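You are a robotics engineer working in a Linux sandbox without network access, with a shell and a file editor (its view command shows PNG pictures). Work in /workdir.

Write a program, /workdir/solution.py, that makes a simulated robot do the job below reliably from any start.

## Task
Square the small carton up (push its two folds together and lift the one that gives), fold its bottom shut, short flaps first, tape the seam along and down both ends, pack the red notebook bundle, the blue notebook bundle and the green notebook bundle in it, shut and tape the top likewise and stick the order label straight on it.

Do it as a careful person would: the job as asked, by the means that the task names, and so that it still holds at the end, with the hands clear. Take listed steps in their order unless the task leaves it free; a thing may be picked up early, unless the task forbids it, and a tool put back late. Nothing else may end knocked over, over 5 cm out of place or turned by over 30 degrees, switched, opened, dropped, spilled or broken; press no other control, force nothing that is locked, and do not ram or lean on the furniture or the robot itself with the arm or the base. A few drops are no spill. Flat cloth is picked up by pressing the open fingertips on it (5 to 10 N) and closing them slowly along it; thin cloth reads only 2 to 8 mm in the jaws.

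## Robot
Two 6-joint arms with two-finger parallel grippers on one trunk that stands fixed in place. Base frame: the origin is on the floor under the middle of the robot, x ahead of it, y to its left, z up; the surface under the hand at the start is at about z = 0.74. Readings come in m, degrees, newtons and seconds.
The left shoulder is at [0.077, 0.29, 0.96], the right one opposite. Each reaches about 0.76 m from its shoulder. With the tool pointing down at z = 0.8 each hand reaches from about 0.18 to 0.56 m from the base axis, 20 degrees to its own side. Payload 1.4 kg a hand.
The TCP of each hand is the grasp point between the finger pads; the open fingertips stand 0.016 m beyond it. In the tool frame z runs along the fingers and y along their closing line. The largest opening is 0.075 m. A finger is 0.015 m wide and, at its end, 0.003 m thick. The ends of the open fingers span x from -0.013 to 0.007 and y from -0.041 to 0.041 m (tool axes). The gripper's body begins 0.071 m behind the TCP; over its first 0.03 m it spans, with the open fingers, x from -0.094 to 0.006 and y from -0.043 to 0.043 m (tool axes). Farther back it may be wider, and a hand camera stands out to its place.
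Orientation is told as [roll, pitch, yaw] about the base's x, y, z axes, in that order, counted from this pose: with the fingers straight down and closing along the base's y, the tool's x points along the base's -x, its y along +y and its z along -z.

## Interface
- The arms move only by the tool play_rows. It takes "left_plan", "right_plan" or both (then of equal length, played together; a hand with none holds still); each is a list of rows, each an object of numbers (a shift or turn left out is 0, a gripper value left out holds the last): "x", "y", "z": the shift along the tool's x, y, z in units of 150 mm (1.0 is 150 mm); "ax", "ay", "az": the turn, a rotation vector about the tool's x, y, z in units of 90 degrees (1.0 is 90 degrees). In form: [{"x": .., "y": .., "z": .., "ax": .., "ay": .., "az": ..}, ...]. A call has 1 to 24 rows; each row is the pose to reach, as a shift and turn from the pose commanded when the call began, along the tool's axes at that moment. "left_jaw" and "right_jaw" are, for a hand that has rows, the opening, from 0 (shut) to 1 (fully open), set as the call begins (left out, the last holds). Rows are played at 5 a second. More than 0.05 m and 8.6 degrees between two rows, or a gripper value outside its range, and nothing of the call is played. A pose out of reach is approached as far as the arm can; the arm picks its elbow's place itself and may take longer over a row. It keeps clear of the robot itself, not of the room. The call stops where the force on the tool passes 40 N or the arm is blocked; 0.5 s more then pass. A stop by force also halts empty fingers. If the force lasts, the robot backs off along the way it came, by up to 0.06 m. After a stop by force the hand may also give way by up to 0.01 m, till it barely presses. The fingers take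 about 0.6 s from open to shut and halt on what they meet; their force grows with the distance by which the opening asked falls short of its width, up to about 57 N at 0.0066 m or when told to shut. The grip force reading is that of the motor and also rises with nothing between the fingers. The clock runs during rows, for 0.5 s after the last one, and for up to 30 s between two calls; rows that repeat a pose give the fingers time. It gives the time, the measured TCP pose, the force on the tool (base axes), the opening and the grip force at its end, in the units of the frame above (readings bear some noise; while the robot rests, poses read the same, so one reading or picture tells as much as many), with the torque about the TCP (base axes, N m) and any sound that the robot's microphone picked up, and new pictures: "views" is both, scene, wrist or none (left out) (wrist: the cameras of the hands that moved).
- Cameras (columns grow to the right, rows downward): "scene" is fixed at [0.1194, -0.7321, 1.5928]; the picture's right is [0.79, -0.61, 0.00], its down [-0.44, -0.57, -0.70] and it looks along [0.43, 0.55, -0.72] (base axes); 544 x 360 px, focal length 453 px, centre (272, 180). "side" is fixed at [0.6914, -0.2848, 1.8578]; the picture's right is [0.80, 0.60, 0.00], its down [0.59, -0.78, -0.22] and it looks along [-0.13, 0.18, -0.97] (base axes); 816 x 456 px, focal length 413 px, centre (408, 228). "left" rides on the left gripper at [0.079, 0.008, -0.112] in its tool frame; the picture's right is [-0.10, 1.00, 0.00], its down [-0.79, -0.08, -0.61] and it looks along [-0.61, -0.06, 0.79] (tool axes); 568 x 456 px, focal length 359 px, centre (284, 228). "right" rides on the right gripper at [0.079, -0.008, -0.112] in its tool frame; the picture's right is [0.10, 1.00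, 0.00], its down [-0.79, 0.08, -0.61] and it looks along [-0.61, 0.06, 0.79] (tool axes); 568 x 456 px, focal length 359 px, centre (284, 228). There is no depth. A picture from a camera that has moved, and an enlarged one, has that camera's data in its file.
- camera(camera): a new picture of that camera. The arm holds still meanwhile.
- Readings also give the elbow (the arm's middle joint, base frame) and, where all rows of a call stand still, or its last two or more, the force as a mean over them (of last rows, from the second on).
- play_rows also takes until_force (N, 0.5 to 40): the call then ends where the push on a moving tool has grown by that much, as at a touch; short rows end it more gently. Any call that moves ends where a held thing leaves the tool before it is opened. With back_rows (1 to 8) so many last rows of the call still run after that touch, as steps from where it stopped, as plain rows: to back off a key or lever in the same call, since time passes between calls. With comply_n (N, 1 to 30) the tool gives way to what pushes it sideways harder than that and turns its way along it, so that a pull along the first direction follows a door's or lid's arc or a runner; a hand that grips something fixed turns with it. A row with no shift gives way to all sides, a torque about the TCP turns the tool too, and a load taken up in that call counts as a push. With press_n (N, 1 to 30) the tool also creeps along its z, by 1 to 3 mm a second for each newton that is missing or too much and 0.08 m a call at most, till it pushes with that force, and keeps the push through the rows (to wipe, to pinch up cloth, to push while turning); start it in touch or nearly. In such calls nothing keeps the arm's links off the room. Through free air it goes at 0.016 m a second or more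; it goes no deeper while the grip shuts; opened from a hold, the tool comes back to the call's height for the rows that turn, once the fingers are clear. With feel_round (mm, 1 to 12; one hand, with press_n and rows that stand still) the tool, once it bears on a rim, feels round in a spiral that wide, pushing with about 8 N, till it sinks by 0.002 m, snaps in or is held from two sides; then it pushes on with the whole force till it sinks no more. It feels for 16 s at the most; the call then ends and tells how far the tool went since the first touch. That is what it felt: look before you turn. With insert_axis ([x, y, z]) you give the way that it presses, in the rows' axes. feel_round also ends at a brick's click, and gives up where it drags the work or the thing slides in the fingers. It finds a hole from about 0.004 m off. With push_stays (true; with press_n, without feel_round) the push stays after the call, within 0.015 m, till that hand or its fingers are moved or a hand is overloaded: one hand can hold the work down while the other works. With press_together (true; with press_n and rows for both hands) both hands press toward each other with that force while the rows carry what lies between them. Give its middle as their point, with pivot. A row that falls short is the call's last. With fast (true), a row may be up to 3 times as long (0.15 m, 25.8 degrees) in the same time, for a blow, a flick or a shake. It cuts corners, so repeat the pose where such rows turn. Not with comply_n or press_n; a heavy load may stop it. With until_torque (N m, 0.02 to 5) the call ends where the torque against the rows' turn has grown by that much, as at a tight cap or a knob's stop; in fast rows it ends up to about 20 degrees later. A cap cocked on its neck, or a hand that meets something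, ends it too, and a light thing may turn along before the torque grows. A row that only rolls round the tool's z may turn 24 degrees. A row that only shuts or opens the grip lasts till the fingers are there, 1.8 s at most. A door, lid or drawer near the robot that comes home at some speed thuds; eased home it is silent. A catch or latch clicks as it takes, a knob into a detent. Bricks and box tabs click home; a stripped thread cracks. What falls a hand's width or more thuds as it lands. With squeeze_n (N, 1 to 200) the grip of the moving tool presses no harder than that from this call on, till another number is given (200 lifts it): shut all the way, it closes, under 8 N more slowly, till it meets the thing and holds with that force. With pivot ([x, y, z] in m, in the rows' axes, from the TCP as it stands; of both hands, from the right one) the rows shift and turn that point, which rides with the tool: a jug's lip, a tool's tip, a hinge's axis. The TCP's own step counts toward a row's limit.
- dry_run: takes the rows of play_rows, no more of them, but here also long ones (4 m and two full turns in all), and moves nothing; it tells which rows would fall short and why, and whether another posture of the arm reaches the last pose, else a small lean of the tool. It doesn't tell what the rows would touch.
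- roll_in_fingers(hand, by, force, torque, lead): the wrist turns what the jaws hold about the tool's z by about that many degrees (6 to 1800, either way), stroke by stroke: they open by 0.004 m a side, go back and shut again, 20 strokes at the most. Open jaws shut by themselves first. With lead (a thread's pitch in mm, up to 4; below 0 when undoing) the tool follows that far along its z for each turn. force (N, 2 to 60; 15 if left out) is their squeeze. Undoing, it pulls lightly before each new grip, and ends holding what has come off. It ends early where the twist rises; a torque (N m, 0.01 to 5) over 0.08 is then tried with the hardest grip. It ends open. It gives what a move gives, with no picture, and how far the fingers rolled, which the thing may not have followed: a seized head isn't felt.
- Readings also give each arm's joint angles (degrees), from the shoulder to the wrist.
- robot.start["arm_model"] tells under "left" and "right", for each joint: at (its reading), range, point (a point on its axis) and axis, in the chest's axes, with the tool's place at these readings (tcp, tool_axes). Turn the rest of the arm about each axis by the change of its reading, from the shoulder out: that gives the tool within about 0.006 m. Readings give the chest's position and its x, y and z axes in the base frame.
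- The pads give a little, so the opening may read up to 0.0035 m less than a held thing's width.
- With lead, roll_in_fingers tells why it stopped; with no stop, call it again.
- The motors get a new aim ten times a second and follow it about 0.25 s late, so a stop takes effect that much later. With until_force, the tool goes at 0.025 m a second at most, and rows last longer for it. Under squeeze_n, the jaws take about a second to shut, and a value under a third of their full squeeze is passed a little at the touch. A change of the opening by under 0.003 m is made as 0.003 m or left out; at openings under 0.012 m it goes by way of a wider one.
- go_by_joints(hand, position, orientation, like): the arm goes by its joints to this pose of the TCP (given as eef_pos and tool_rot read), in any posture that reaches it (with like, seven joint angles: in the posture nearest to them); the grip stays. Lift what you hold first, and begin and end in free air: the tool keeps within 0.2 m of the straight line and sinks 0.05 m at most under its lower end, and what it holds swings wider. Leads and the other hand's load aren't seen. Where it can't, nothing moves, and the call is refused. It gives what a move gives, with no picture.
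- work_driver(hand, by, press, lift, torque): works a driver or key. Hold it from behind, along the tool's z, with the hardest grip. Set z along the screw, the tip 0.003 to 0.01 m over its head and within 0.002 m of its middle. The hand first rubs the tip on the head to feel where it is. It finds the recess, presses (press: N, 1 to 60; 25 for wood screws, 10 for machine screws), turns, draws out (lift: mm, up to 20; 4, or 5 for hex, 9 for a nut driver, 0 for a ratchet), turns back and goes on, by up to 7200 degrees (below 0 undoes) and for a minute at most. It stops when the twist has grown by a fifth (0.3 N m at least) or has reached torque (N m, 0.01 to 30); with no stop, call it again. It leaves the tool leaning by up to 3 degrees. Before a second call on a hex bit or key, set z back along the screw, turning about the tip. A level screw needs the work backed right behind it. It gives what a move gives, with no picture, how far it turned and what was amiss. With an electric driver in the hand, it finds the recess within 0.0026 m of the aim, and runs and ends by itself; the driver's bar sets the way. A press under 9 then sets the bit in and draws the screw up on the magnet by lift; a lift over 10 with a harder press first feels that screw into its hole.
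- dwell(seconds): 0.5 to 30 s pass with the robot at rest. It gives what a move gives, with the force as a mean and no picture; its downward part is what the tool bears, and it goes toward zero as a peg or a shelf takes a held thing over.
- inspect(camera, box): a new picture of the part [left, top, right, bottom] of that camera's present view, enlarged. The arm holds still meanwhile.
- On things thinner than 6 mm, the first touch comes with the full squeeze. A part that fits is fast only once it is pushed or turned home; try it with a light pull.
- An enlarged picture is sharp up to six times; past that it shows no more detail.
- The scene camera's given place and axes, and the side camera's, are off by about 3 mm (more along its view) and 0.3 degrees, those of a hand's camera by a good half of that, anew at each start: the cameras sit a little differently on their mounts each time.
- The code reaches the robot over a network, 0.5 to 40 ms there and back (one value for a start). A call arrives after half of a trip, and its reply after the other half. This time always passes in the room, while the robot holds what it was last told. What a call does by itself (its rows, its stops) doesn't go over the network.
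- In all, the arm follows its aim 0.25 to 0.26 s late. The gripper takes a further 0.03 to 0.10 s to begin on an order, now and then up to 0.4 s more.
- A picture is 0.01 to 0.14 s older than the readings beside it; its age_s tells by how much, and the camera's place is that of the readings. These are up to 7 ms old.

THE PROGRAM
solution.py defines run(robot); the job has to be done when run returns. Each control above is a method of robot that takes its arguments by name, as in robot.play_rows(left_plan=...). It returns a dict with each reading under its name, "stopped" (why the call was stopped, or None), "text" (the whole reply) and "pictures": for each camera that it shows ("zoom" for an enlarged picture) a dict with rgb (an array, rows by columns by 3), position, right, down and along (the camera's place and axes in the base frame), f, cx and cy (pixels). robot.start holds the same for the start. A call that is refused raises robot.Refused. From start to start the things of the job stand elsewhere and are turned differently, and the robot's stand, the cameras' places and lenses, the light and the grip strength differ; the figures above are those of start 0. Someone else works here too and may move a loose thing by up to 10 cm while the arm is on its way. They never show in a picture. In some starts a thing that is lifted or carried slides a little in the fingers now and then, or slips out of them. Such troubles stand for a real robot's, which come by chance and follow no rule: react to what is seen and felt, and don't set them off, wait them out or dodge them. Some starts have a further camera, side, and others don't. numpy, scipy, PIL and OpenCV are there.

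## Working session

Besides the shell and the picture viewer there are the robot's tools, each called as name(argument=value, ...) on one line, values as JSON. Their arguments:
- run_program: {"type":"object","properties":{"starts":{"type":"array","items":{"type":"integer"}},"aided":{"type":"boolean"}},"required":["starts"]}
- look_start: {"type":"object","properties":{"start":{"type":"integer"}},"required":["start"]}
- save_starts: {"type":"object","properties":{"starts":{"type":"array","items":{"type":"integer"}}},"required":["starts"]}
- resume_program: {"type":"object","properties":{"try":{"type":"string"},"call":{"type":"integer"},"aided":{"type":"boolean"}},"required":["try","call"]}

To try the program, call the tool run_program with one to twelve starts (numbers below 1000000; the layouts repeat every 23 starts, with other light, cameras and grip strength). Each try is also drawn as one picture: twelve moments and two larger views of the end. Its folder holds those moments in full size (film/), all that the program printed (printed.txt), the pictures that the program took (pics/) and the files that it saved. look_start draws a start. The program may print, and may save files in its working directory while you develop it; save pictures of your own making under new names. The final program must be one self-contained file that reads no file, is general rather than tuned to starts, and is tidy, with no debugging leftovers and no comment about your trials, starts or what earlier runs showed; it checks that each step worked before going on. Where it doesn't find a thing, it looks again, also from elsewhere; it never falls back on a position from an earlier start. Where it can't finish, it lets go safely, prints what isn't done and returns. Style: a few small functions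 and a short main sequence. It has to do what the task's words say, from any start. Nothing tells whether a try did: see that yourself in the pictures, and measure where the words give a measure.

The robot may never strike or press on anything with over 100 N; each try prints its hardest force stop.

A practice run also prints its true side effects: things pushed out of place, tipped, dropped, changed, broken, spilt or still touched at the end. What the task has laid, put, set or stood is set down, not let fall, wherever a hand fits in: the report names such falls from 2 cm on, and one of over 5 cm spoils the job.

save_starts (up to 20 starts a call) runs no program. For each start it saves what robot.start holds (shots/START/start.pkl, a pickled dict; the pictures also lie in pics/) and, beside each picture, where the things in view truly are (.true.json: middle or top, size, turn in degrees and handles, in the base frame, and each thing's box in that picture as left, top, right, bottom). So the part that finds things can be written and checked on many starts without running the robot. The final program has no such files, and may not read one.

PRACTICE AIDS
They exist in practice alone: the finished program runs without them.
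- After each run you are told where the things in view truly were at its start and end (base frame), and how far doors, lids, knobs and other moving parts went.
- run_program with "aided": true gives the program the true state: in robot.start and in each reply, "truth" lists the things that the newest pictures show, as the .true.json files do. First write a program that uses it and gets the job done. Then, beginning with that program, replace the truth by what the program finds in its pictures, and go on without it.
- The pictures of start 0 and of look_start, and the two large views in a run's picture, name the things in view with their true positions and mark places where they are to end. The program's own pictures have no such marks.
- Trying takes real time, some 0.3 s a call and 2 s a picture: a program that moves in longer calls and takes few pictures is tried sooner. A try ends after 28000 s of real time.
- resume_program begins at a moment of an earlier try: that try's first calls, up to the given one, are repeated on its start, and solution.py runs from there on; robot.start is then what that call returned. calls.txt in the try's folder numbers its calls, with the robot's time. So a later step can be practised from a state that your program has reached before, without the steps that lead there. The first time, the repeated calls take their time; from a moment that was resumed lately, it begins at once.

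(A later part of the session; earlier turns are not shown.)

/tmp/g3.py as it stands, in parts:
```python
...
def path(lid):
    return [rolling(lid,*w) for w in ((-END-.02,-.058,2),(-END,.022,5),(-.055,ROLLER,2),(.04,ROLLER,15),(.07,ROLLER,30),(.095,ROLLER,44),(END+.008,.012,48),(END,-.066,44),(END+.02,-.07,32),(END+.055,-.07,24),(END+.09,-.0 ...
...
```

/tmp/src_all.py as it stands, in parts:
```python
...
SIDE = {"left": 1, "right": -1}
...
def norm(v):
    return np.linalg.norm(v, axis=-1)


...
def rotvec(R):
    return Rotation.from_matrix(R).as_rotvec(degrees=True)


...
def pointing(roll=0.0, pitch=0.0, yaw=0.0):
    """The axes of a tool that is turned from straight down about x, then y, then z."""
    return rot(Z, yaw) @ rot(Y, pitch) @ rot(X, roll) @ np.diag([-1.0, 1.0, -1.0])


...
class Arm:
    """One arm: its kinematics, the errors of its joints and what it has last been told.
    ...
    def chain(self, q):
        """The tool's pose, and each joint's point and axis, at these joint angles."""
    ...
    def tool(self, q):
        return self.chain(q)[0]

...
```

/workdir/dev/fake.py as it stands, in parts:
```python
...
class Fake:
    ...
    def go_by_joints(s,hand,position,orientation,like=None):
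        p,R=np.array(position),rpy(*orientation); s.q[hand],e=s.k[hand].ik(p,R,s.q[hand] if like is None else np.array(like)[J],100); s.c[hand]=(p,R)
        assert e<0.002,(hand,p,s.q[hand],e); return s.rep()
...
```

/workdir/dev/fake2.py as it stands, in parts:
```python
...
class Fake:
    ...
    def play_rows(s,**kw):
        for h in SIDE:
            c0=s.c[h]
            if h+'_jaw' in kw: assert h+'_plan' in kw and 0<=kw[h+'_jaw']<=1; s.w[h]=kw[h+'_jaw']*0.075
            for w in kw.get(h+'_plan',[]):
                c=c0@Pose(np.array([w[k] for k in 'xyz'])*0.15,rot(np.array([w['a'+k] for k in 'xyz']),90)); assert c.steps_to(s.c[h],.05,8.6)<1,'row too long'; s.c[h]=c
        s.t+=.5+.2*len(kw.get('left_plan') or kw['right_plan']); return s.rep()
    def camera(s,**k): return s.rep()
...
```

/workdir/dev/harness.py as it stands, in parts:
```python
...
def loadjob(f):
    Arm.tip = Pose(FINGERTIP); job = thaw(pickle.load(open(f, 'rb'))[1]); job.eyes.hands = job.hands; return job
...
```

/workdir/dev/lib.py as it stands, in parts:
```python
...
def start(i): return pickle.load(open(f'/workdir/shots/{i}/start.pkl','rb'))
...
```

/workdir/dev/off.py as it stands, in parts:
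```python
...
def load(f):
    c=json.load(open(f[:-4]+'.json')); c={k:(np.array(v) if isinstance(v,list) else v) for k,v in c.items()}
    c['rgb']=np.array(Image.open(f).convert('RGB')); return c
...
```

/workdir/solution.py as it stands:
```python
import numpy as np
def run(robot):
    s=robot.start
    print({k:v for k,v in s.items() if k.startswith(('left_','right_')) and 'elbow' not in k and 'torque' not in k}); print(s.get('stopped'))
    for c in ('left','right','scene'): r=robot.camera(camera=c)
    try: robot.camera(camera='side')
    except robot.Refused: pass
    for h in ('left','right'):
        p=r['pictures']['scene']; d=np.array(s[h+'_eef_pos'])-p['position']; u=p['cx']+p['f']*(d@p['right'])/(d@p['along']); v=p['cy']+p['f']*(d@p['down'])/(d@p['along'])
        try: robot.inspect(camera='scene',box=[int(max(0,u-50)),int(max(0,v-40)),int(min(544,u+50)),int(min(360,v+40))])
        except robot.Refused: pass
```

View /tmp/m.png

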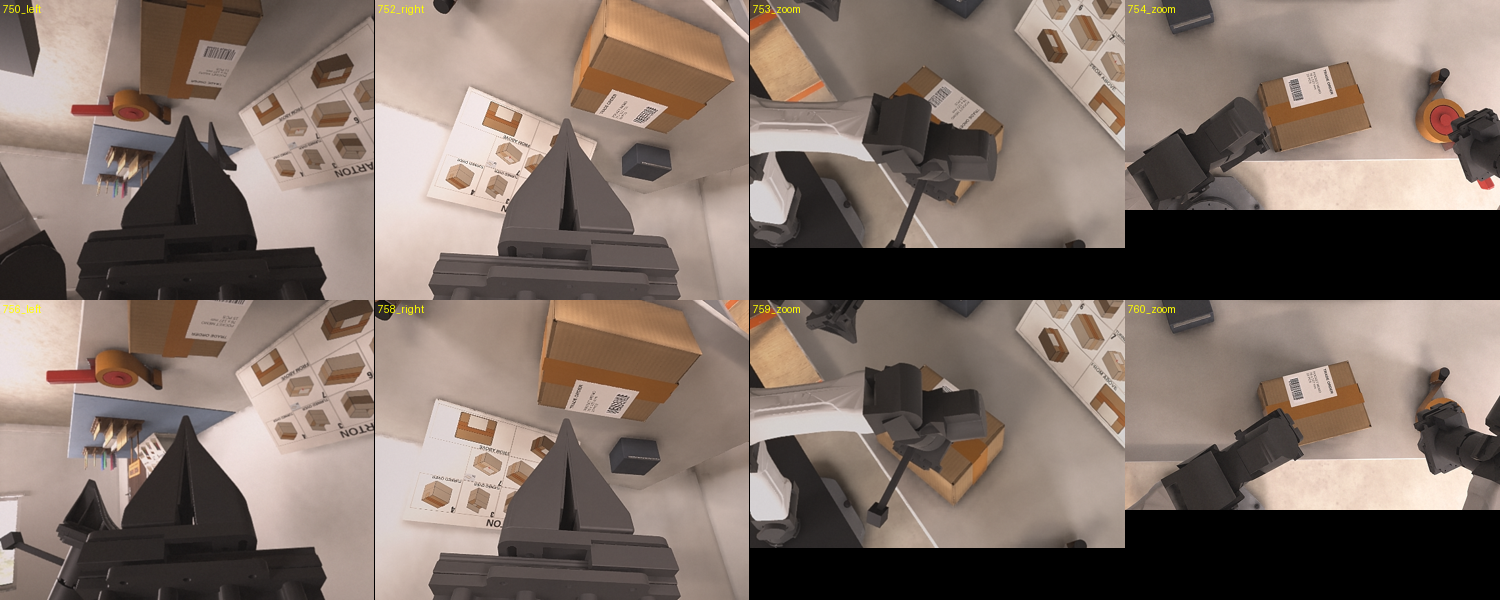

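```bash
cd /workdir && sed -n '335,370p' runs/093_start207/calls.txt | awk '{printf "%s %s %s; ",$1,$2,substr($4,1,1)}'; cat > dev/peek.py <<'E'
def run(robot):
    s=robot.start
    print(s['text'][:1100])
    robot.camera(camera='scene')
    robot.inspect(camera='scene',box=[330,60,544,260])
E
cp dev/peek.py solution.py; python3 -c "
from PIL import Image
im=Image.open('/workdir/runs/094_start201/pics/752_right.png').rotate(180).crop((220,100,470,340)).resize((750,720),Image.LANCZOS); im.save('/tmp/m.png')"
```

```text
335 502.0 p; 336 502.0 c; 337 504.5 p; 338 507.1 p; 339 508.8 p; 340 509.5 p; 341 510.2 p; 342 511.0 p; 343 511.7 p; 344 512.5 p; 345 514.0 p; 346 517.8 p; 347 520.9 p; 348 522.9 p; 349 524.6 p; 350 529.0 p; 351 529.0 c; 352 531.6 p; 353 531.6 c; 354 531.7 i; 355 531.7 i; 356 536.1 p; 357 538.6 p; 358 540.3 p; 359 541.0 p; 360 541.8 p; 361 542.6 p; 362 543.3 p; 363 544.1 p; 364 544.8 p; 365 546.4 p; 366 547.4 p; 367 548.5 p; 368 549.3 p; 369 550.0 p; 370 550.8 p; 
```

View /tmp/m.png

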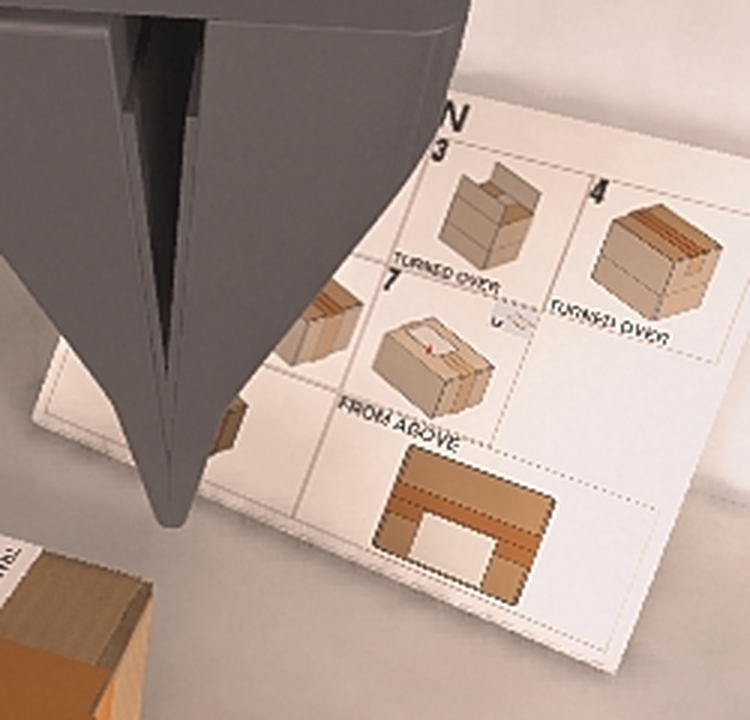

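resume_program(try="093_start207", call=366, aided=true)

```text
start 207: the program ran to its end; ended at 547 s after 2 calls; force stops 0; side effects: order carton right is still touched; order carton left is still touched; order carton left top is still touched; picture: runs/095_start207/film.png
truly, at the start (base frame, m): small carton middle [0.442, -0.168, 0.742], turned -74.0 degrees; notebook bundle middle [0.429, 0.022, 0.786], turned -90.0 degrees; small carton inside top [0.394, -0.181, 0.823], turned -74.0 degrees; notebook bundle middle [0.371, 0.231, 0.786], turned 138.0 degrees; notebook bundle middle [0.54, 0.28, 0.786], turned -16.0 degrees; order label middle [0.613, 0.068, 0.815], turned -113.0 degrees; small carton left bottom flap middle [0.345, -0.164, 0.748], turned to 0.0 degrees (shut 90.0, open 0.0); small carton front bottom flap middle [0.349, -0.194, 0.742], turned to 0.0 degrees (shut 90.0, open 0.0); small carton left wall middle [0.434, -0.139, 0.748], turned to 2.0 degrees (shut 90.0, open 0.0); small carton back bottom flap middle [0.393, -0.348, 0.751], turned to 0.0 degrees (shut 90.0, open 0.0); small carton left top flap middle [0.523, -0.114, 0.748], turned to 0.0 degrees (shut 90.0, open 0.0); small carton front top flap middle [0.535, -0.142, 0.742], turned to 0.0 degrees (shut 90.0, open 0.0); small carton back wall middle [0.485, -0.322, 0.751], turned to 178.0 degrees (shut 90.0, open 0.0); small carton back top flap middle [0.578, -0.296, 0.751], turned to 0.0 degrees (shut 90.0, open 0.0); label feeder middle [0.636, 0.057, 0.777], turned -113.0 degrees
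truly, at the end (base frame, m): small carton middle [0.463, -0.199, 0.749], turned -95.0 degrees; notebook bundle middle [0.42, 0.338, 0.786], turned -110.0 degrees; small carton inside top [0.405, -0.195, 0.824], turned -95.0 degrees; notebook bundle middle [0.371, 0.231, 0.786], turned 138.0 degrees; notebook bundle middle [0.54, 0.28, 0.786], turned -16.0 degrees; order label middle [0.613, 0.068, 0.815], turned -113.0 degrees; small carton right wall middle [0.444, -0.314, 0.829], turned to 87.6 degrees (shut 90.0, open 0.0); small carton right top flap middle [0.536, -0.321, 0.84], turned to 0.0 degrees (shut 90.0, open 0.0); small carton left top flap middle [0.555, -0.098, 0.841], turned to 0.0 degrees (shut 90.0, open 0.0); small carton left wall middle [0.463, -0.091, 0.83], turned to 87.6 degrees (shut 90.0, open 0.0); small carton left bottom flap middle [0.409, -0.127, 0.823], turned to 89.9 degrees (shut 90.0, open 0.0); small carton back top flap middle [0.539, -0.213, 0.922], turned to -0.4 degrees (shut 90.0, open 0.0); small carton back wall middle [0.444, -0.205, 0.911], turned to 92.4 degrees (shut 90.0, open 0.0); small carton back bottom flap middle [0.394, -0.2, 0.864], turned to 90.2 degrees (shut 90.0, open 0.0); small carton front bottom flap middle [0.404, -0.194, 0.783], turned to 90.2 degrees (shut 90.0, open 0.0); small carton front top flap middle [0.559, -0.207, 0.76], turned to 1.2 degrees (shut 90.0, open 0.0)
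truly, parts that move: small carton left bottom flap turns from 90 (shut) to 0 (open) degrees: 0 at the start, 0 to 113.5 on the way, 89.9 at the end; small carton front bottom flap turns from 90 (shut) to 0 (open) degrees: 0 at the start, 0 to 90.3 on the way, 90.2 at the end; small carton left wall turns from 90 (shut) to 0 (open) degrees: 2 at the start, 2 to 135 on the way, 87.6 at the end; small carton back bottom flap turns from 90 (shut) to 0 (open) degrees: 0 at the start, 0 to 90.3 on the way, 90.2 at the end; small carton left top flap turns from 90 (shut) to 0 (open) degrees: 0 at the start, 0 to 0 on the way, 0 at the end; small carton front top flap turns from 90 (shut) to 0 (open) degrees: 0 at the start, -1 to 3.9 on the way, 1.2 at the end; small carton back wall turns from 90 (shut) to 0 (open) degrees: 178 at the start, 45 to 178 on the way, 92.4 at the end; small carton back top flap turns from 90 (shut) to 0 (open) degrees: 0 at the start, -4.6 to 2 on the way, -0.4 at the end
time: 547.4
left_eef_pos: [0.5074, -0.0948, 0.9173]
left_tool_rot: [-42.7, -13.1, -5.0]
left_force: [-4.8, 9.1, -5.0]
left_wrist_torque: [0.08, -0.02, 0.0]
left_width: 0.0
left_grasp_force: 43.5
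left_joint angles: [31.0, 78.5, 0.0, 2.9, 66.6, 57.5, 30.4]
left_elbow: [0.299, 0.1562, 1.0127]
left hand out of reach, approached as far as the arm can: row 2 (row 2: joint 3 at its end (1 is at the shoulder); short by 0.004 m and 2.0 degrees)
right_eef_pos: [0.4753, -0.3234, 0.8623]
right_tool_rot: [33.8, -3.3, -3.2]
right_force: [-1.1, -5.4, -2.1]
right_wrist_torque: [0.0, 0.0, -0.02]
right_width: 0.0
right_grasp_force: 40.4
right_joint angles: [-14.8, 49.6, 0.0, 66.6, 68.2, 56.3, -14.0]
right_elbow: [0.274, -0.3558, 1.131]
left joints allow a turn about the tool's z of: [40.0, 0.0]
right joints allow a turn about the tool's z of: [130.0, -100.0]
chest position: [-0.0001, -0.0002, 0.9599]
chest axes: [[1.0, 0.0, 0.0], [0.0, 1.0, 0.0], [0.0, 0.0, 1.0]]
```

```bash
cd /workdir && cat dev/lib.py | head -30; python3 - <<'E'
import sys,glob,pickle; sys.path.insert(0,'dev')
from lib import *
from collections import defaultdict
st=pickle.load(open(glob.glob('shots/*/start.pkl')[0],'rb')); a=Arm('left',st)
for e in (0,5,10,13,16,21,25,30,35,40):
    q=np.array([20,60,e,60,60,20.]); t,P,H=a.chain(q); print(e,'%.4f'%norm(P[3]-P[1]),end='; ')
print(a.limits)
M=defaultdict(list)
for f in sorted(glob.glob('runs/09[0-4]_*/hist.pkl')+glob.glob('runs/08[4-9]_*/hist.pkl')):
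    m={}
    for t,stack,T,r in pickle.load(open(f,'rb')):
        for h in SIDE:
            if h+'_joint angles' in r:
                s=[x for x in stack if x not in('steps','body','go','both','play','settle','swing','grip','g')]; k=(h,s[0],s[-1]) if s else None
                m[k]=min(m.get(k,999),r[h+'_joint angles'][3])
    for k,v in m.items(): M[k].append(v)
for k,v in M.items():
    if min(v)<36: print(k,len(v),np.sort(v)[:5],'med',np.median(v))
E
grep -h "reach" runs/08[4-9]_*/log.txt runs/09[0-4]_*/log.txt | cut -c1-170 | sed -E 's/NOTE [0-9]+//' | sort | uniq -c | sort -rn | head -12
```

```text
"""offline: the concatenated source as a namespace"""
import glob,pickle,json,os,sys
os.environ['OMP_NUM_THREADS']='1'
SRC=''.join(open(f).read() for f in sorted(glob.glob('/workdir/src/*.py')))
open('/tmp/src_all.py','w').write(SRC); exec(compile(SRC,'/tmp/src_all.py','exec'))
from PIL import Image
np.set_printoptions(precision=3,suppress=True,linewidth=170)
def start(i): return pickle.load(open(f'/workdir/shots/{i}/start.pkl','rb'))
def thing(T,name): return next((t for t in T if t['name']==name),None)
def truths(n):
    T={}
    for m in (n%23,n%23+23,n%23+46):
        for f in glob.glob(f'/workdir/shots/{m}/pics/*.true.json'):
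            for t in json.load(open(f))['things']: T[(t['name'],str(np.round(t.get('centre',[0]),2)))]=t
    return list(T.values())
def show(ims,cols=3,out='/tmp/m.png'):
    h=max(i.shape[0] for i in ims); w=max(i.shape[1] for i in ims); cols=min(cols,len(ims))
    m=np.zeros((h*((len(ims)+cols-1)//cols),w*cols,3),np.uint8)
    for k,i in enumerate(ims): m[k//cols*h:k//cols*h+i.shape[0],k%cols*w:k%cols*w+i.shape[1]]=i if i.ndim==3 else i[...,None]
    Image.fromarray(m).save(out)
class Still:
    def __init__(s,st): s.start=st
exec('class Tap:pass\ndef freeze'+open('/workdir/dev/harness.py').read().split('def freeze')[1].split('# --')[0])
0 0.5126; 5 0.5148; 10 0.5161; 13 0.5163; 16 0.5163; 21 0.5153; 25 0.5139; 30 0.5112; 35 0.5075; 40 0.5029; [[-148.  173.]
 [ -88.  118.]
 [  21.  175.]
 [ -88.   88.]
 [   2.  178.]
 [-118.  118.]]
('left', 'survey', 'look') 32 [35.9 36.5 36.9 38.2 38.6] med 40.2
('right', 'survey', 'look') 32 [31.3 33.2 35.2 36.7 37. ] med 44.05
('right', 'make_room', 'look') 32 [31.3 33.2 37.9 39.4 39.6] med 45.0
('left', 'make_room', 'pick') 32 [21.6 22.2 23.9 25.1 25.7] med 55.349999999999994
('right', 'make_room', 'pick') 32 [31.3 33.2 37.9 39.4 39.6] med 45.0
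('right', 'make_room', 'move_bundle') 32 [31.3 33.2 37.9 39.4 39.6] med 45.0
('right', 'make_room', 'set_down') 32 [31.3 33.2 37.9 39.4 39.6] med 45.0
('right', 'make_room', 'let_go') 32 [31.3 33.2 37.9 39.4 39.6] med 45.0
('left', 'square_up', 'look') 32 [18.2 24.7 25.5 27.3 27.9] med 35.9
('right', 'square_up', 'look') 32 [29.5 32.7 37.2 39.4 39.6] med 46.25
('left', 'square_up', 'touch_folds') 32 [23.5 29.6 35.6 37.  37.4] med 76.35
('right', 'square_up', 'touch_folds') 32 [16.8 17.1 23.9 28.6 41.5] med 71.80000000000001
('right', 'square_up', 'pick') 32 [13.5 18.3 19.1 19.6 22.1] med 73.45
('left', 'stand_upside_down', 'roll_carton') 33 [19.  38.1 57.6 63.8 68.6] med 72.4
('left', 'stand_upside_down', 'carry_by_flaps') 33 [25.6 35.9 53.4 58.2 58.2] med 65.6
('left', 'shut_flaps', 'fold_short_flaps') 33 [19.8 30.2 63.4 63.9 67.1] med 73.4
('right', 'shut_flaps', 'fold_long_flaps') 33 [18.6 19.2 59.7 60.2 63.8] med 68.1
('right', 'shut_flaps', 'look') 33 [22.8 23.3 59.7 60.2 63.8] med 68.0
('right', 'tape_bottom', 'turn_carton') 32 [11.8 11.9 13.  13.4 13.5] med 17.799999999999997
('left', 'tape_bottom', 'look') 32 [16.  16.8 19.9 20.2 20.4] med 26.05
('right', 'tape_bottom', 'look') 32 [12.4 12.5 13.  13.6 14. ] med 18.3
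('left', 'tape_bottom', 'hold_flaps_down') 32 [15.7 16.9 17.  17.2 17.7] med 22.200000000000003
('left', 'tape_bottom', 'pick') 32 [18.6 19.8 23.9 25.4 26.8] med 44.3
('left', 'tape_bottom', 'bring_gun') 32 [18.6 19.9 23.7 30.3 35.7] med 44.45
('right', 'tape_bottom', 'bring_gun') 32 [21.1 21.7 24.6 25.7 25.8] med 45.650000000000006
('left', 'tape_bottom', 'roll_on_end') 32 [18.7 19.4 23.  29.3 34.8] med 44.400000000000006
('right', 'tape_bottom', 'roll_on_end') 32 [30.3 37.  43.5 46.2 48.7] med 63.9
('left', 'tape_bottom', 'tape_first_end') 32 [20.4 21.1 23.3 29.5 36.1] med 44.55
('right', 'tape_bottom', 'tape_first_end') 32 [28.4 34.1 37.5 43.2 44.6] med 62.150000000000006
('left', 'tape_bottom', 'haul') 32 [20.5 21.1 23.3 29.5 36.1] med 44.599999999999994
('right', 'tape_bottom', 'haul') 32 [21.1 25.4 31.1 38.9 39.6] med 57.75
('left', 'tape_bottom', 'tape_seam_and_second_end') 32 [16.2 21.7 25.  26.3 26.6] med 34.3
('left', 'tape_bottom', 'lay_gun_down') 32 [26.3 27.3 36.6 42.7 43.4] med 59.6
('right', 'tape_bottom', 'lay_gun_down') 32 [20.5 28.3 31.6 34.7 39.3] med 52.3
('left', 'tape_bottom', 'set_down') 32 [25.4 26.3 26.8 27.5 36.6] med 59.6
('left', 'tape_bottom', 'let_go') 32 [25.4 26.3 26.8 27.3 36.6] med 59.6
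('left', 'tape_bottom', 'tape') 32 [17.  18.5 20.5 20.5 20.7] med 26.15
('left', 'stand_upright', 'roll_carton') 30 [17.5 17.5 18.6 19.4 19.7] med 24.700000000000003
('right', 'stand_upright', 'roll_carton') 30 [34.7 43.5 45.8 48.1 48.2] med 51.2
('left', 'stand_upright', 'carry_by_flaps') 30 [33.1 53.4 61.1 61.8 63.9] med 68.05
('left', 'pack_bundles', 'pick') 30 [23.  23.5 25.2 34.7 37.2] med 51.05
('left', 'pack_bundles', 'pack') 30 [18.4 25.1 25.2 25.6 25.8] med 28.55
('left', 'pack_bundles', 'set_down') 30 [22.5 31.  35.5 43.  43.1] med 51.7
('left', 'pack_bundles', 'let_go') 30 [24.6 24.8 25.4 26.  26.4] med 31.0
('right', 'tape_top', 'turn_carton') 30 [12.8 13.7 14.1 14.3 16. ] med 19.85
('left', 'tape_top', 'look') 30 [17.3 18.  18.7 24.1 26.7] med 34.45
('right', 'tape_top', 'look') 30 [13.2 13.8 14.2 15.  15.1] med 20.55
('left', 'tape_top', 'hold_flaps_down') 30 [16.5 20.7 25.1 25.6 34.1] med 47.8
('right', 'tape_top', 'pick') 30 [28.9 57.7 59.2 61.5 63.4] med 75.65
('left', 'tape_top', 'roll_on_end') 30 [28.7 43.  44.4 47.4 48.5] med 59.599999999999994
('left', 'tape_top', 'tape_seam_and_second_end') 30 [23.5 25.6 30.2 33.3 40. ] med 55.55
('left', 'tape_top', 'lay_gun_down') 30 [22.5 25.6 30.3 44.4 45.3] med 58.349999999999994
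('right', 'tape_top', 'lay_gun_down') 30 [28.6 31.5 32.3 34.1 34.5] med 43.650000000000006
('left', 'tape_top', 'set_down') 30 [22.6 25.6 30.4 43.2 44.5] med 57.95
('left', 'tape_top', 'let_go') 30 [22.6 25.6 30.4 43.2 44.5] med 57.95
('left', 'tape_top', 'tape') 30 [22.3 23.4 24.1 27.3 29.5] med 37.0
('left', 'label_carton', 'rest') 26 [33.7 35.  35.5 38.5 48.1] med 58.650000000000006
('left', 'label_carton', 'look') 26 [21.  24.5 24.7 28.  28.3] med 37.45
('left', 'label_carton', 'take_label') 26 [18.4 32.2 33.6 36.7 39.4] med 109.85
('right', 'put_gun_back', 'look') 22 [26.3 40.1 40.5 42.2 42.3] med 49.65
('right', 'put_gun_back', 'carry_gun') 22 [17.2 17.4 18.1 25.3 48.6] med 85.55000000000001
('right', 'put_gun_back', 'set_down') 22 [16.6 17.8 18.1 23.4 49.3] med 86.4
('right', 'put_gun_back', 'let_go') 22 [14.7 17.9 18.1 19.5 21.9] med 75.65
('left', 'tape_top', 'roll_along_seam') 23 [32.5 44.  48.7 48.9 49.6] med 62.9
('left', 'label_carton', 'pinch_label') 16 [ 29.8  30.1  81.7 102.7 103.1] med 105.05
('left', 'tape_bottom', 'carry_gun') 3 [25.4 26.8 27.5] med 26.8
     29    right hand out of reach, row 1 (row 1: the arm would meet the robot's body; short by 0.009 m and 5.0 degrees) None
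     18    right hand out of reach, row 1 (row 1: the arm would meet the robot's body; short by 0.01 m and 5.0 degrees) None
     11    right hand out of reach, row 1 (row 1: the arm would meet the robot's body; short by 0.008 m and 5.0 degrees) None
      3    right hand out of reach, row 1 (row 1: the arm would meet the other arm; short by 0.031 m and 2.0 degrees) None
      3    left hand out of reach,  row 1 (row 1: the arm would meet the robot's body; short by 0.018 m and 4.0 degrees) None
      2    right hand out of reach, row 9 (row 9: the arm would meet the robot's body; short by 0.006 m and 0.0 degrees) None
      2    right hand out of reach, row 1 (row 1: the arm can't take that pose from this posture; short by 0.0 m and 4.0 degrees) None
      2    left hand out of reach,  row 1 (row 1: the arm can't take that pose from this posture; short by 0.0 m and 3.0 degrees) None
      1 {'stopped': None, 'right hand out of reach, approached as far as the arm can': "row 9 (row 9: the arm would meet the robot's body; short by 0.006 m and 0.0 degrees)"}
      1 right hand out of reach, approached as far as the arm can: row 9 (row 9: the arm would meet the robot's body; short by 0.006 m and 0.0 degrees)
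      1    right hand out of reach, row 9 (row 9: the arm is stretched; short by 0.02 m and 3.0 degrees) None
      1    right hand out of reach, row 7 (row 7: joint 4 at its end (1 is at the shoulder); short by 0.021 m and 3.0 degrees) None
```

```bash
cd /workdir && cat > solution.py <<'E'
import numpy as np
def run(robot):
    s=robot.start
    def show(tag,r,h): print(tag,r['time'],r[h+'_eef_pos'],r[h+'_tool_rot'],r[h+'_joint angles'],r['stopped'])
    for h in ('left','right'):
        show('start',s,h)
        p=(np.array(s[h+'_eef_pos'])+[0,0,0.01]).tolist()
        for k in range(2):
            try: r=robot.go_by_joints(hand=h,position=p,orientation=s[h+'_tool_rot'],like=s[h+'_joint angles']); show('joints',r,h)
            except robot.Refused as e: print(e)
            r=robot.play_rows(**{h+'_plan':[{'x':0}]*2}); show('zero',r,h)
        r=robot.play_rows(**{h+'_plan':[{'z':-.2},{'z':-.2},{'z':0},{'z':0}]}); show('wiggle',r,h)
    print(r['text'][-300:])
E
```

```text
(no output)
```

resume_program(try="093_start207", call=3, aided=true)

```text
start 207: the program ran to its end; ended at 13 s after 10 calls; force stops 0; side effects: none; picture: runs/096_start207/film.png
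truly, at the start (base frame, m): small carton middle [0.442, -0.168, 0.742], turned -74.0 degrees; notebook bundle middle [0.429, 0.022, 0.786], turned -90.0 degrees; small carton inside top [0.394, -0.181, 0.823], turned -74.0 degrees; notebook bundle middle [0.371, 0.231, 0.786], turned 138.0 degrees; notebook bundle middle [0.54, 0.28, 0.786], turned -16.0 degrees; order label middle [0.613, 0.068, 0.815], turned -113.0 degrees; small carton left bottom flap middle [0.345, -0.164, 0.748], turned to 0.0 degrees (shut 90.0, open 0.0); small carton front bottom flap middle [0.349, -0.194, 0.742], turned to 0.0 degrees (shut 90.0, open 0.0); small carton left wall middle [0.434, -0.139, 0.748], turned to 2.0 degrees (shut 90.0, open 0.0); small carton back bottom flap middle [0.393, -0.348, 0.751], turned to 0.0 degrees (shut 90.0, open 0.0); small carton left top flap middle [0.523, -0.114, 0.748], turned to 0.0 degrees (shut 90.0, open 0.0); small carton front top flap middle [0.535, -0.142, 0.742], turned to 0.0 degrees (shut 90.0, open 0.0); small carton back wall middle [0.485, -0.322, 0.751], turned to 178.0 degrees (shut 90.0, open 0.0); small carton back top flap middle [0.578, -0.296, 0.751], turned to 0.0 degrees (shut 90.0, open 0.0); label feeder middle [0.636, 0.057, 0.777], turned -113.0 degrees
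truly, at the end (base frame, m): small carton middle [0.442, -0.168, 0.742], turned -74.0 degrees; notebook bundle middle [0.429, 0.022, 0.786], turned -90.0 degrees; small carton inside top [0.394, -0.181, 0.823], turned -74.0 degrees; notebook bundle middle [0.371, 0.231, 0.786], turned 138.0 degrees; notebook bundle middle [0.54, 0.28, 0.786], turned -16.0 degrees; order label middle [0.613, 0.068, 0.815], turned -113.0 degrees; small carton back bottom flap middle [0.393, -0.348, 0.751], turned to 0.0 degrees (shut 90.0, open 0.0); small carton front bottom flap middle [0.349, -0.194, 0.742], turned to 0.0 degrees (shut 90.0, open 0.0); small carton left bottom flap middle [0.345, -0.164, 0.748], turned to 0.0 degrees (shut 90.0, open 0.0); small carton back wall middle [0.485, -0.322, 0.751], turned to 178.0 degrees (shut 90.0, open 0.0); small carton left wall middle [0.434, -0.139, 0.748], turned to 2.0 degrees (shut 90.0, open 0.0); small carton back top flap middle [0.578, -0.296, 0.751], turned to 0.0 degrees (shut 90.0, open 0.0); small carton left top flap middle [0.523, -0.114, 0.748], turned to 0.0 degrees (shut 90.0, open 0.0); small carton front top flap middle [0.535, -0.142, 0.742], turned to 0.0 degrees (shut 90.0, open 0.0); red tape gun middle [0.502, -0.504, 0.769], turned 24.0 degrees; parts bin middle [0.27, 0.64, 1.093], turned 0.0 degrees
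truly, parts that move: small carton left bottom flap turns from 90 (shut) to 0 (open) degrees: 0 at the start, 0 to 0 on the way, 0 at the end; small carton front bottom flap turns from 90 (shut) to 0 (open) degrees: 0 at the start, 0 to 0 on the way, 0 at the end; small carton left wall turns from 90 (shut) to 0 (open) degrees: 2 at the start, 2 to 2 on the way, 2 at the end; small carton back bottom flap turns from 90 (shut) to 0 (open) degrees: 0 at the start, 0 to 0 on the way, 0 at the end; small carton left top flap turns from 90 (shut) to 0 (open) degrees: 0 at the start, 0 to 0 on the way, 0 at the end; small carton front top flap turns from 90 (shut) to 0 (open) degrees: 0 at the start, 0 to 0 on the way, 0 at the end; small carton back wall turns from 90 (shut) to 0 (open) degrees: 178 at the start, 178 to 178 on the way, 178 at the end; small carton back top flap turns from 90 (shut) to 0 (open) degrees: 0 at the start, 0 to 0 on the way, 0 at the end
start 4.0 [0.3252, 0.2219, 1.0439] [0.1, -20.6, 0.0] [17.6, -6.4, 0.0, 95.8, 70.9, 96.2, 16.5] None
joints 4.8 [0.3242, 0.2219, 1.053] [0.0, -20.8, 0.0] [17.6, -6.3, 0.0, 93.6, 72.7, 96.1, 16.5] None
zero 5.7 [0.3239, 0.222, 1.053] [0.0, -20.7, 0.0] [17.6, -6.3, 0.0, 93.6, 72.8, 96.1, 16.5] None
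joints 6.4 [0.3239, 0.222, 1.053] [0.0, -20.7, 0.0] [17.6, -6.3, 0.0, 93.6, 72.8, 96.1, 16.5] None
zero 7.3 [0.3239, 0.222, 1.053] [0.0, -20.7, 0.0] [17.6, -6.3, 0.0, 93.6, 72.8, 96.1, 16.5] None
wiggle 8.6 [0.324, 0.222, 1.0554] [-0.1, -20.9, 0.2] [17.6, -6.3, 0.0, 93.1, 73.2, 96.1, 16.6] None
start 4.0 [0.3362, -0.2677, 1.0493] [-0.4, -7.3, 6.9] [6.8, 6.3, 0.0, 81.1, 85.3, 90.3, -0.1] None
joints 9.4 [0.3349, -0.2676, 1.0593] [-0.3, -7.7, 6.9] [6.9, 6.4, 0.0, 78.6, 87.3, 90.3, 0.0] None
zero 10.3 [0.3349, -0.2677, 1.0593] [-0.3, -7.7, 6.9] [6.9, 6.4, 0.0, 78.6, 87.3, 90.3, 0.0] None
joints 11.0 [0.3349, -0.2677, 1.0593] [-0.3, -7.7, 6.9] [6.9, 6.4, 0.0, 78.6, 87.3, 90.3, 0.0] None
zero 11.9 [0.3349, -0.2677, 1.0593] [-0.3, -7.7, 6.9] [6.9, 6.4, 0.0, 78.6, 87.3, 90.3, 0.0] None
wiggle 12.6 [0.3351, -0.2676, 1.06] [-0.3, -7.6, 6.9] [6.9, 6.6, 0.0, 78.3, 87.5, 90.3, 0.0] None
ch, approached as far as the arm can: row 1 (row 1: joint 4 at its end (1 is at the shoulder); short by 0.027 m and 0.0 degrees)
right joints allow a turn about the tool's z of: [120.0, -120.0]
chest position: [-0.0001, -0.0002, 0.9599]
chest axes: [[1.0, 0.0, 0.0], [0.0, 1.0, 0.0], [0.0, 0.0, 1.0]]
```

```bash
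cd /workdir && python3 - <<'E'
import sys,glob,pickle; sys.path.insert(0,'dev')
from lib import *
for d in sorted(glob.glob('runs/094_*')+glob.glob('runs/091_*')[:3]):
    job=loadjob(d+'/state_0.pkl'); H=pickle.load(open(d+'/hist.pkl','rb'))
    for h in SIDE:
        a=job.hands[h]; D=[]
        for t,s,T,r in H:
            if h+'_eef_pos' not in r: continue
            F=a.tool(np.array(r[h+'_joint angles'])[a.JOINTS]); D.append(np.r_[1e3*(r[h+'_eef_pos']-F.p),rotvec(pointing(*r[h+'_tool_rot'])@F.R.T)])
        print(d[-3:],h[0],np.mean(D,0).round(1),np.std(D,0).round(1))
E
```

```text
Traceback (most recent call last):
  File "<stdin>", line 4, in <module>
FileNotFoundError: [Errno 2] No such file or directory: 'runs/091_start131/hist.pkl'
```

```bash
cd /workdir && python3 - <<'E'
import sys,glob,pickle; sys.path.insert(0,'dev')
from lib import *
for d in sorted(glob.glob('runs/094_*')+glob.glob('runs/090_start13[5-7]')):
    job=loadjob(d+'/state_0.pkl'); H=pickle.load(open(d+'/hist.pkl','rb'))
    for h in SIDE:
        a=job.hands[h]; D=[]
        for t,s,T,r in H:
            if h+'_eef_pos' not in r: continue
            F=a.tool(np.array(r[h+'_joint angles'])[a.JOINTS]); D.append(np.r_[1e3*(r[h+'_eef_pos']-F.p),rotvec(pointing(*r[h+'_tool_rot'])@F.R.T)])
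        print(d[-3:],h[0],np.mean(D,0).round(1),np.std(D,0).round(1))
E
```

```text
135 l [ 0.1 -0.   0.  -0.  -0.  -0. ] [0.2 0.2 0.3 0.  0.1 0.1]
135 r [ 0.1 -0.1  0.1  0.  -0.   0. ] [0.2 0.2 0.3 0.  0.1 0.1]
136 l [ 0.   0.1  0.   0.  -0.   0. ] [0.2 0.2 0.3 0.  0.1 0.1]
136 r [-0.   0.1  0.  -0.  -0.   0. ] [0.2 0.2 0.3 0.  0.1 0. ]
137 l [-0.3 -0.   0.1 -0.   0.  -0. ] [0.2 0.2 0.3 0.  0.1 0. ]
137 r [-0.1 -0.1  0.2  0.  -0.   0. ] [0.2 0.2 0.3 0.  0.1 0.1]
201 l [-0. -0.  0. -0.  0.  0.] [0.2 0.2 0.3 0.  0.1 0.1]
201 r [ 0.  -0.1  0.1 -0.  -0.  -0. ] [0.2 0.3 0.3 0.  0.1 0.1]
202 l [-0.1 -0.1 -0.1 -0.   0.  -0. ] [0.2 0.2 0.3 0.  0.1 0. ]
202 r [-0.2 -0.1 -0.1 -0.   0.  -0. ] [0.2 0.2 0.2 0.  0.1 0.1]
206 l [-0.1  0.1 -0.1  0.  -0.   0. ] [0.2 0.2 0.3 0.  0.1 0.1]
206 r [-0.1  0.1 -0.2  0.  -0.   0. ] [0.2 0.2 0.3 0.  0.1 0.1]
207 l [ 0.1  0.2  0.1 -0.  -0.  -0. ] [0.2 0.3 0.3 0.  0.1 0.1]
207 r [ 0.1  0.2  0.2  0.  -0.  -0. ] [0.2 0.2 0.3 0.  0.1 0. ]
```

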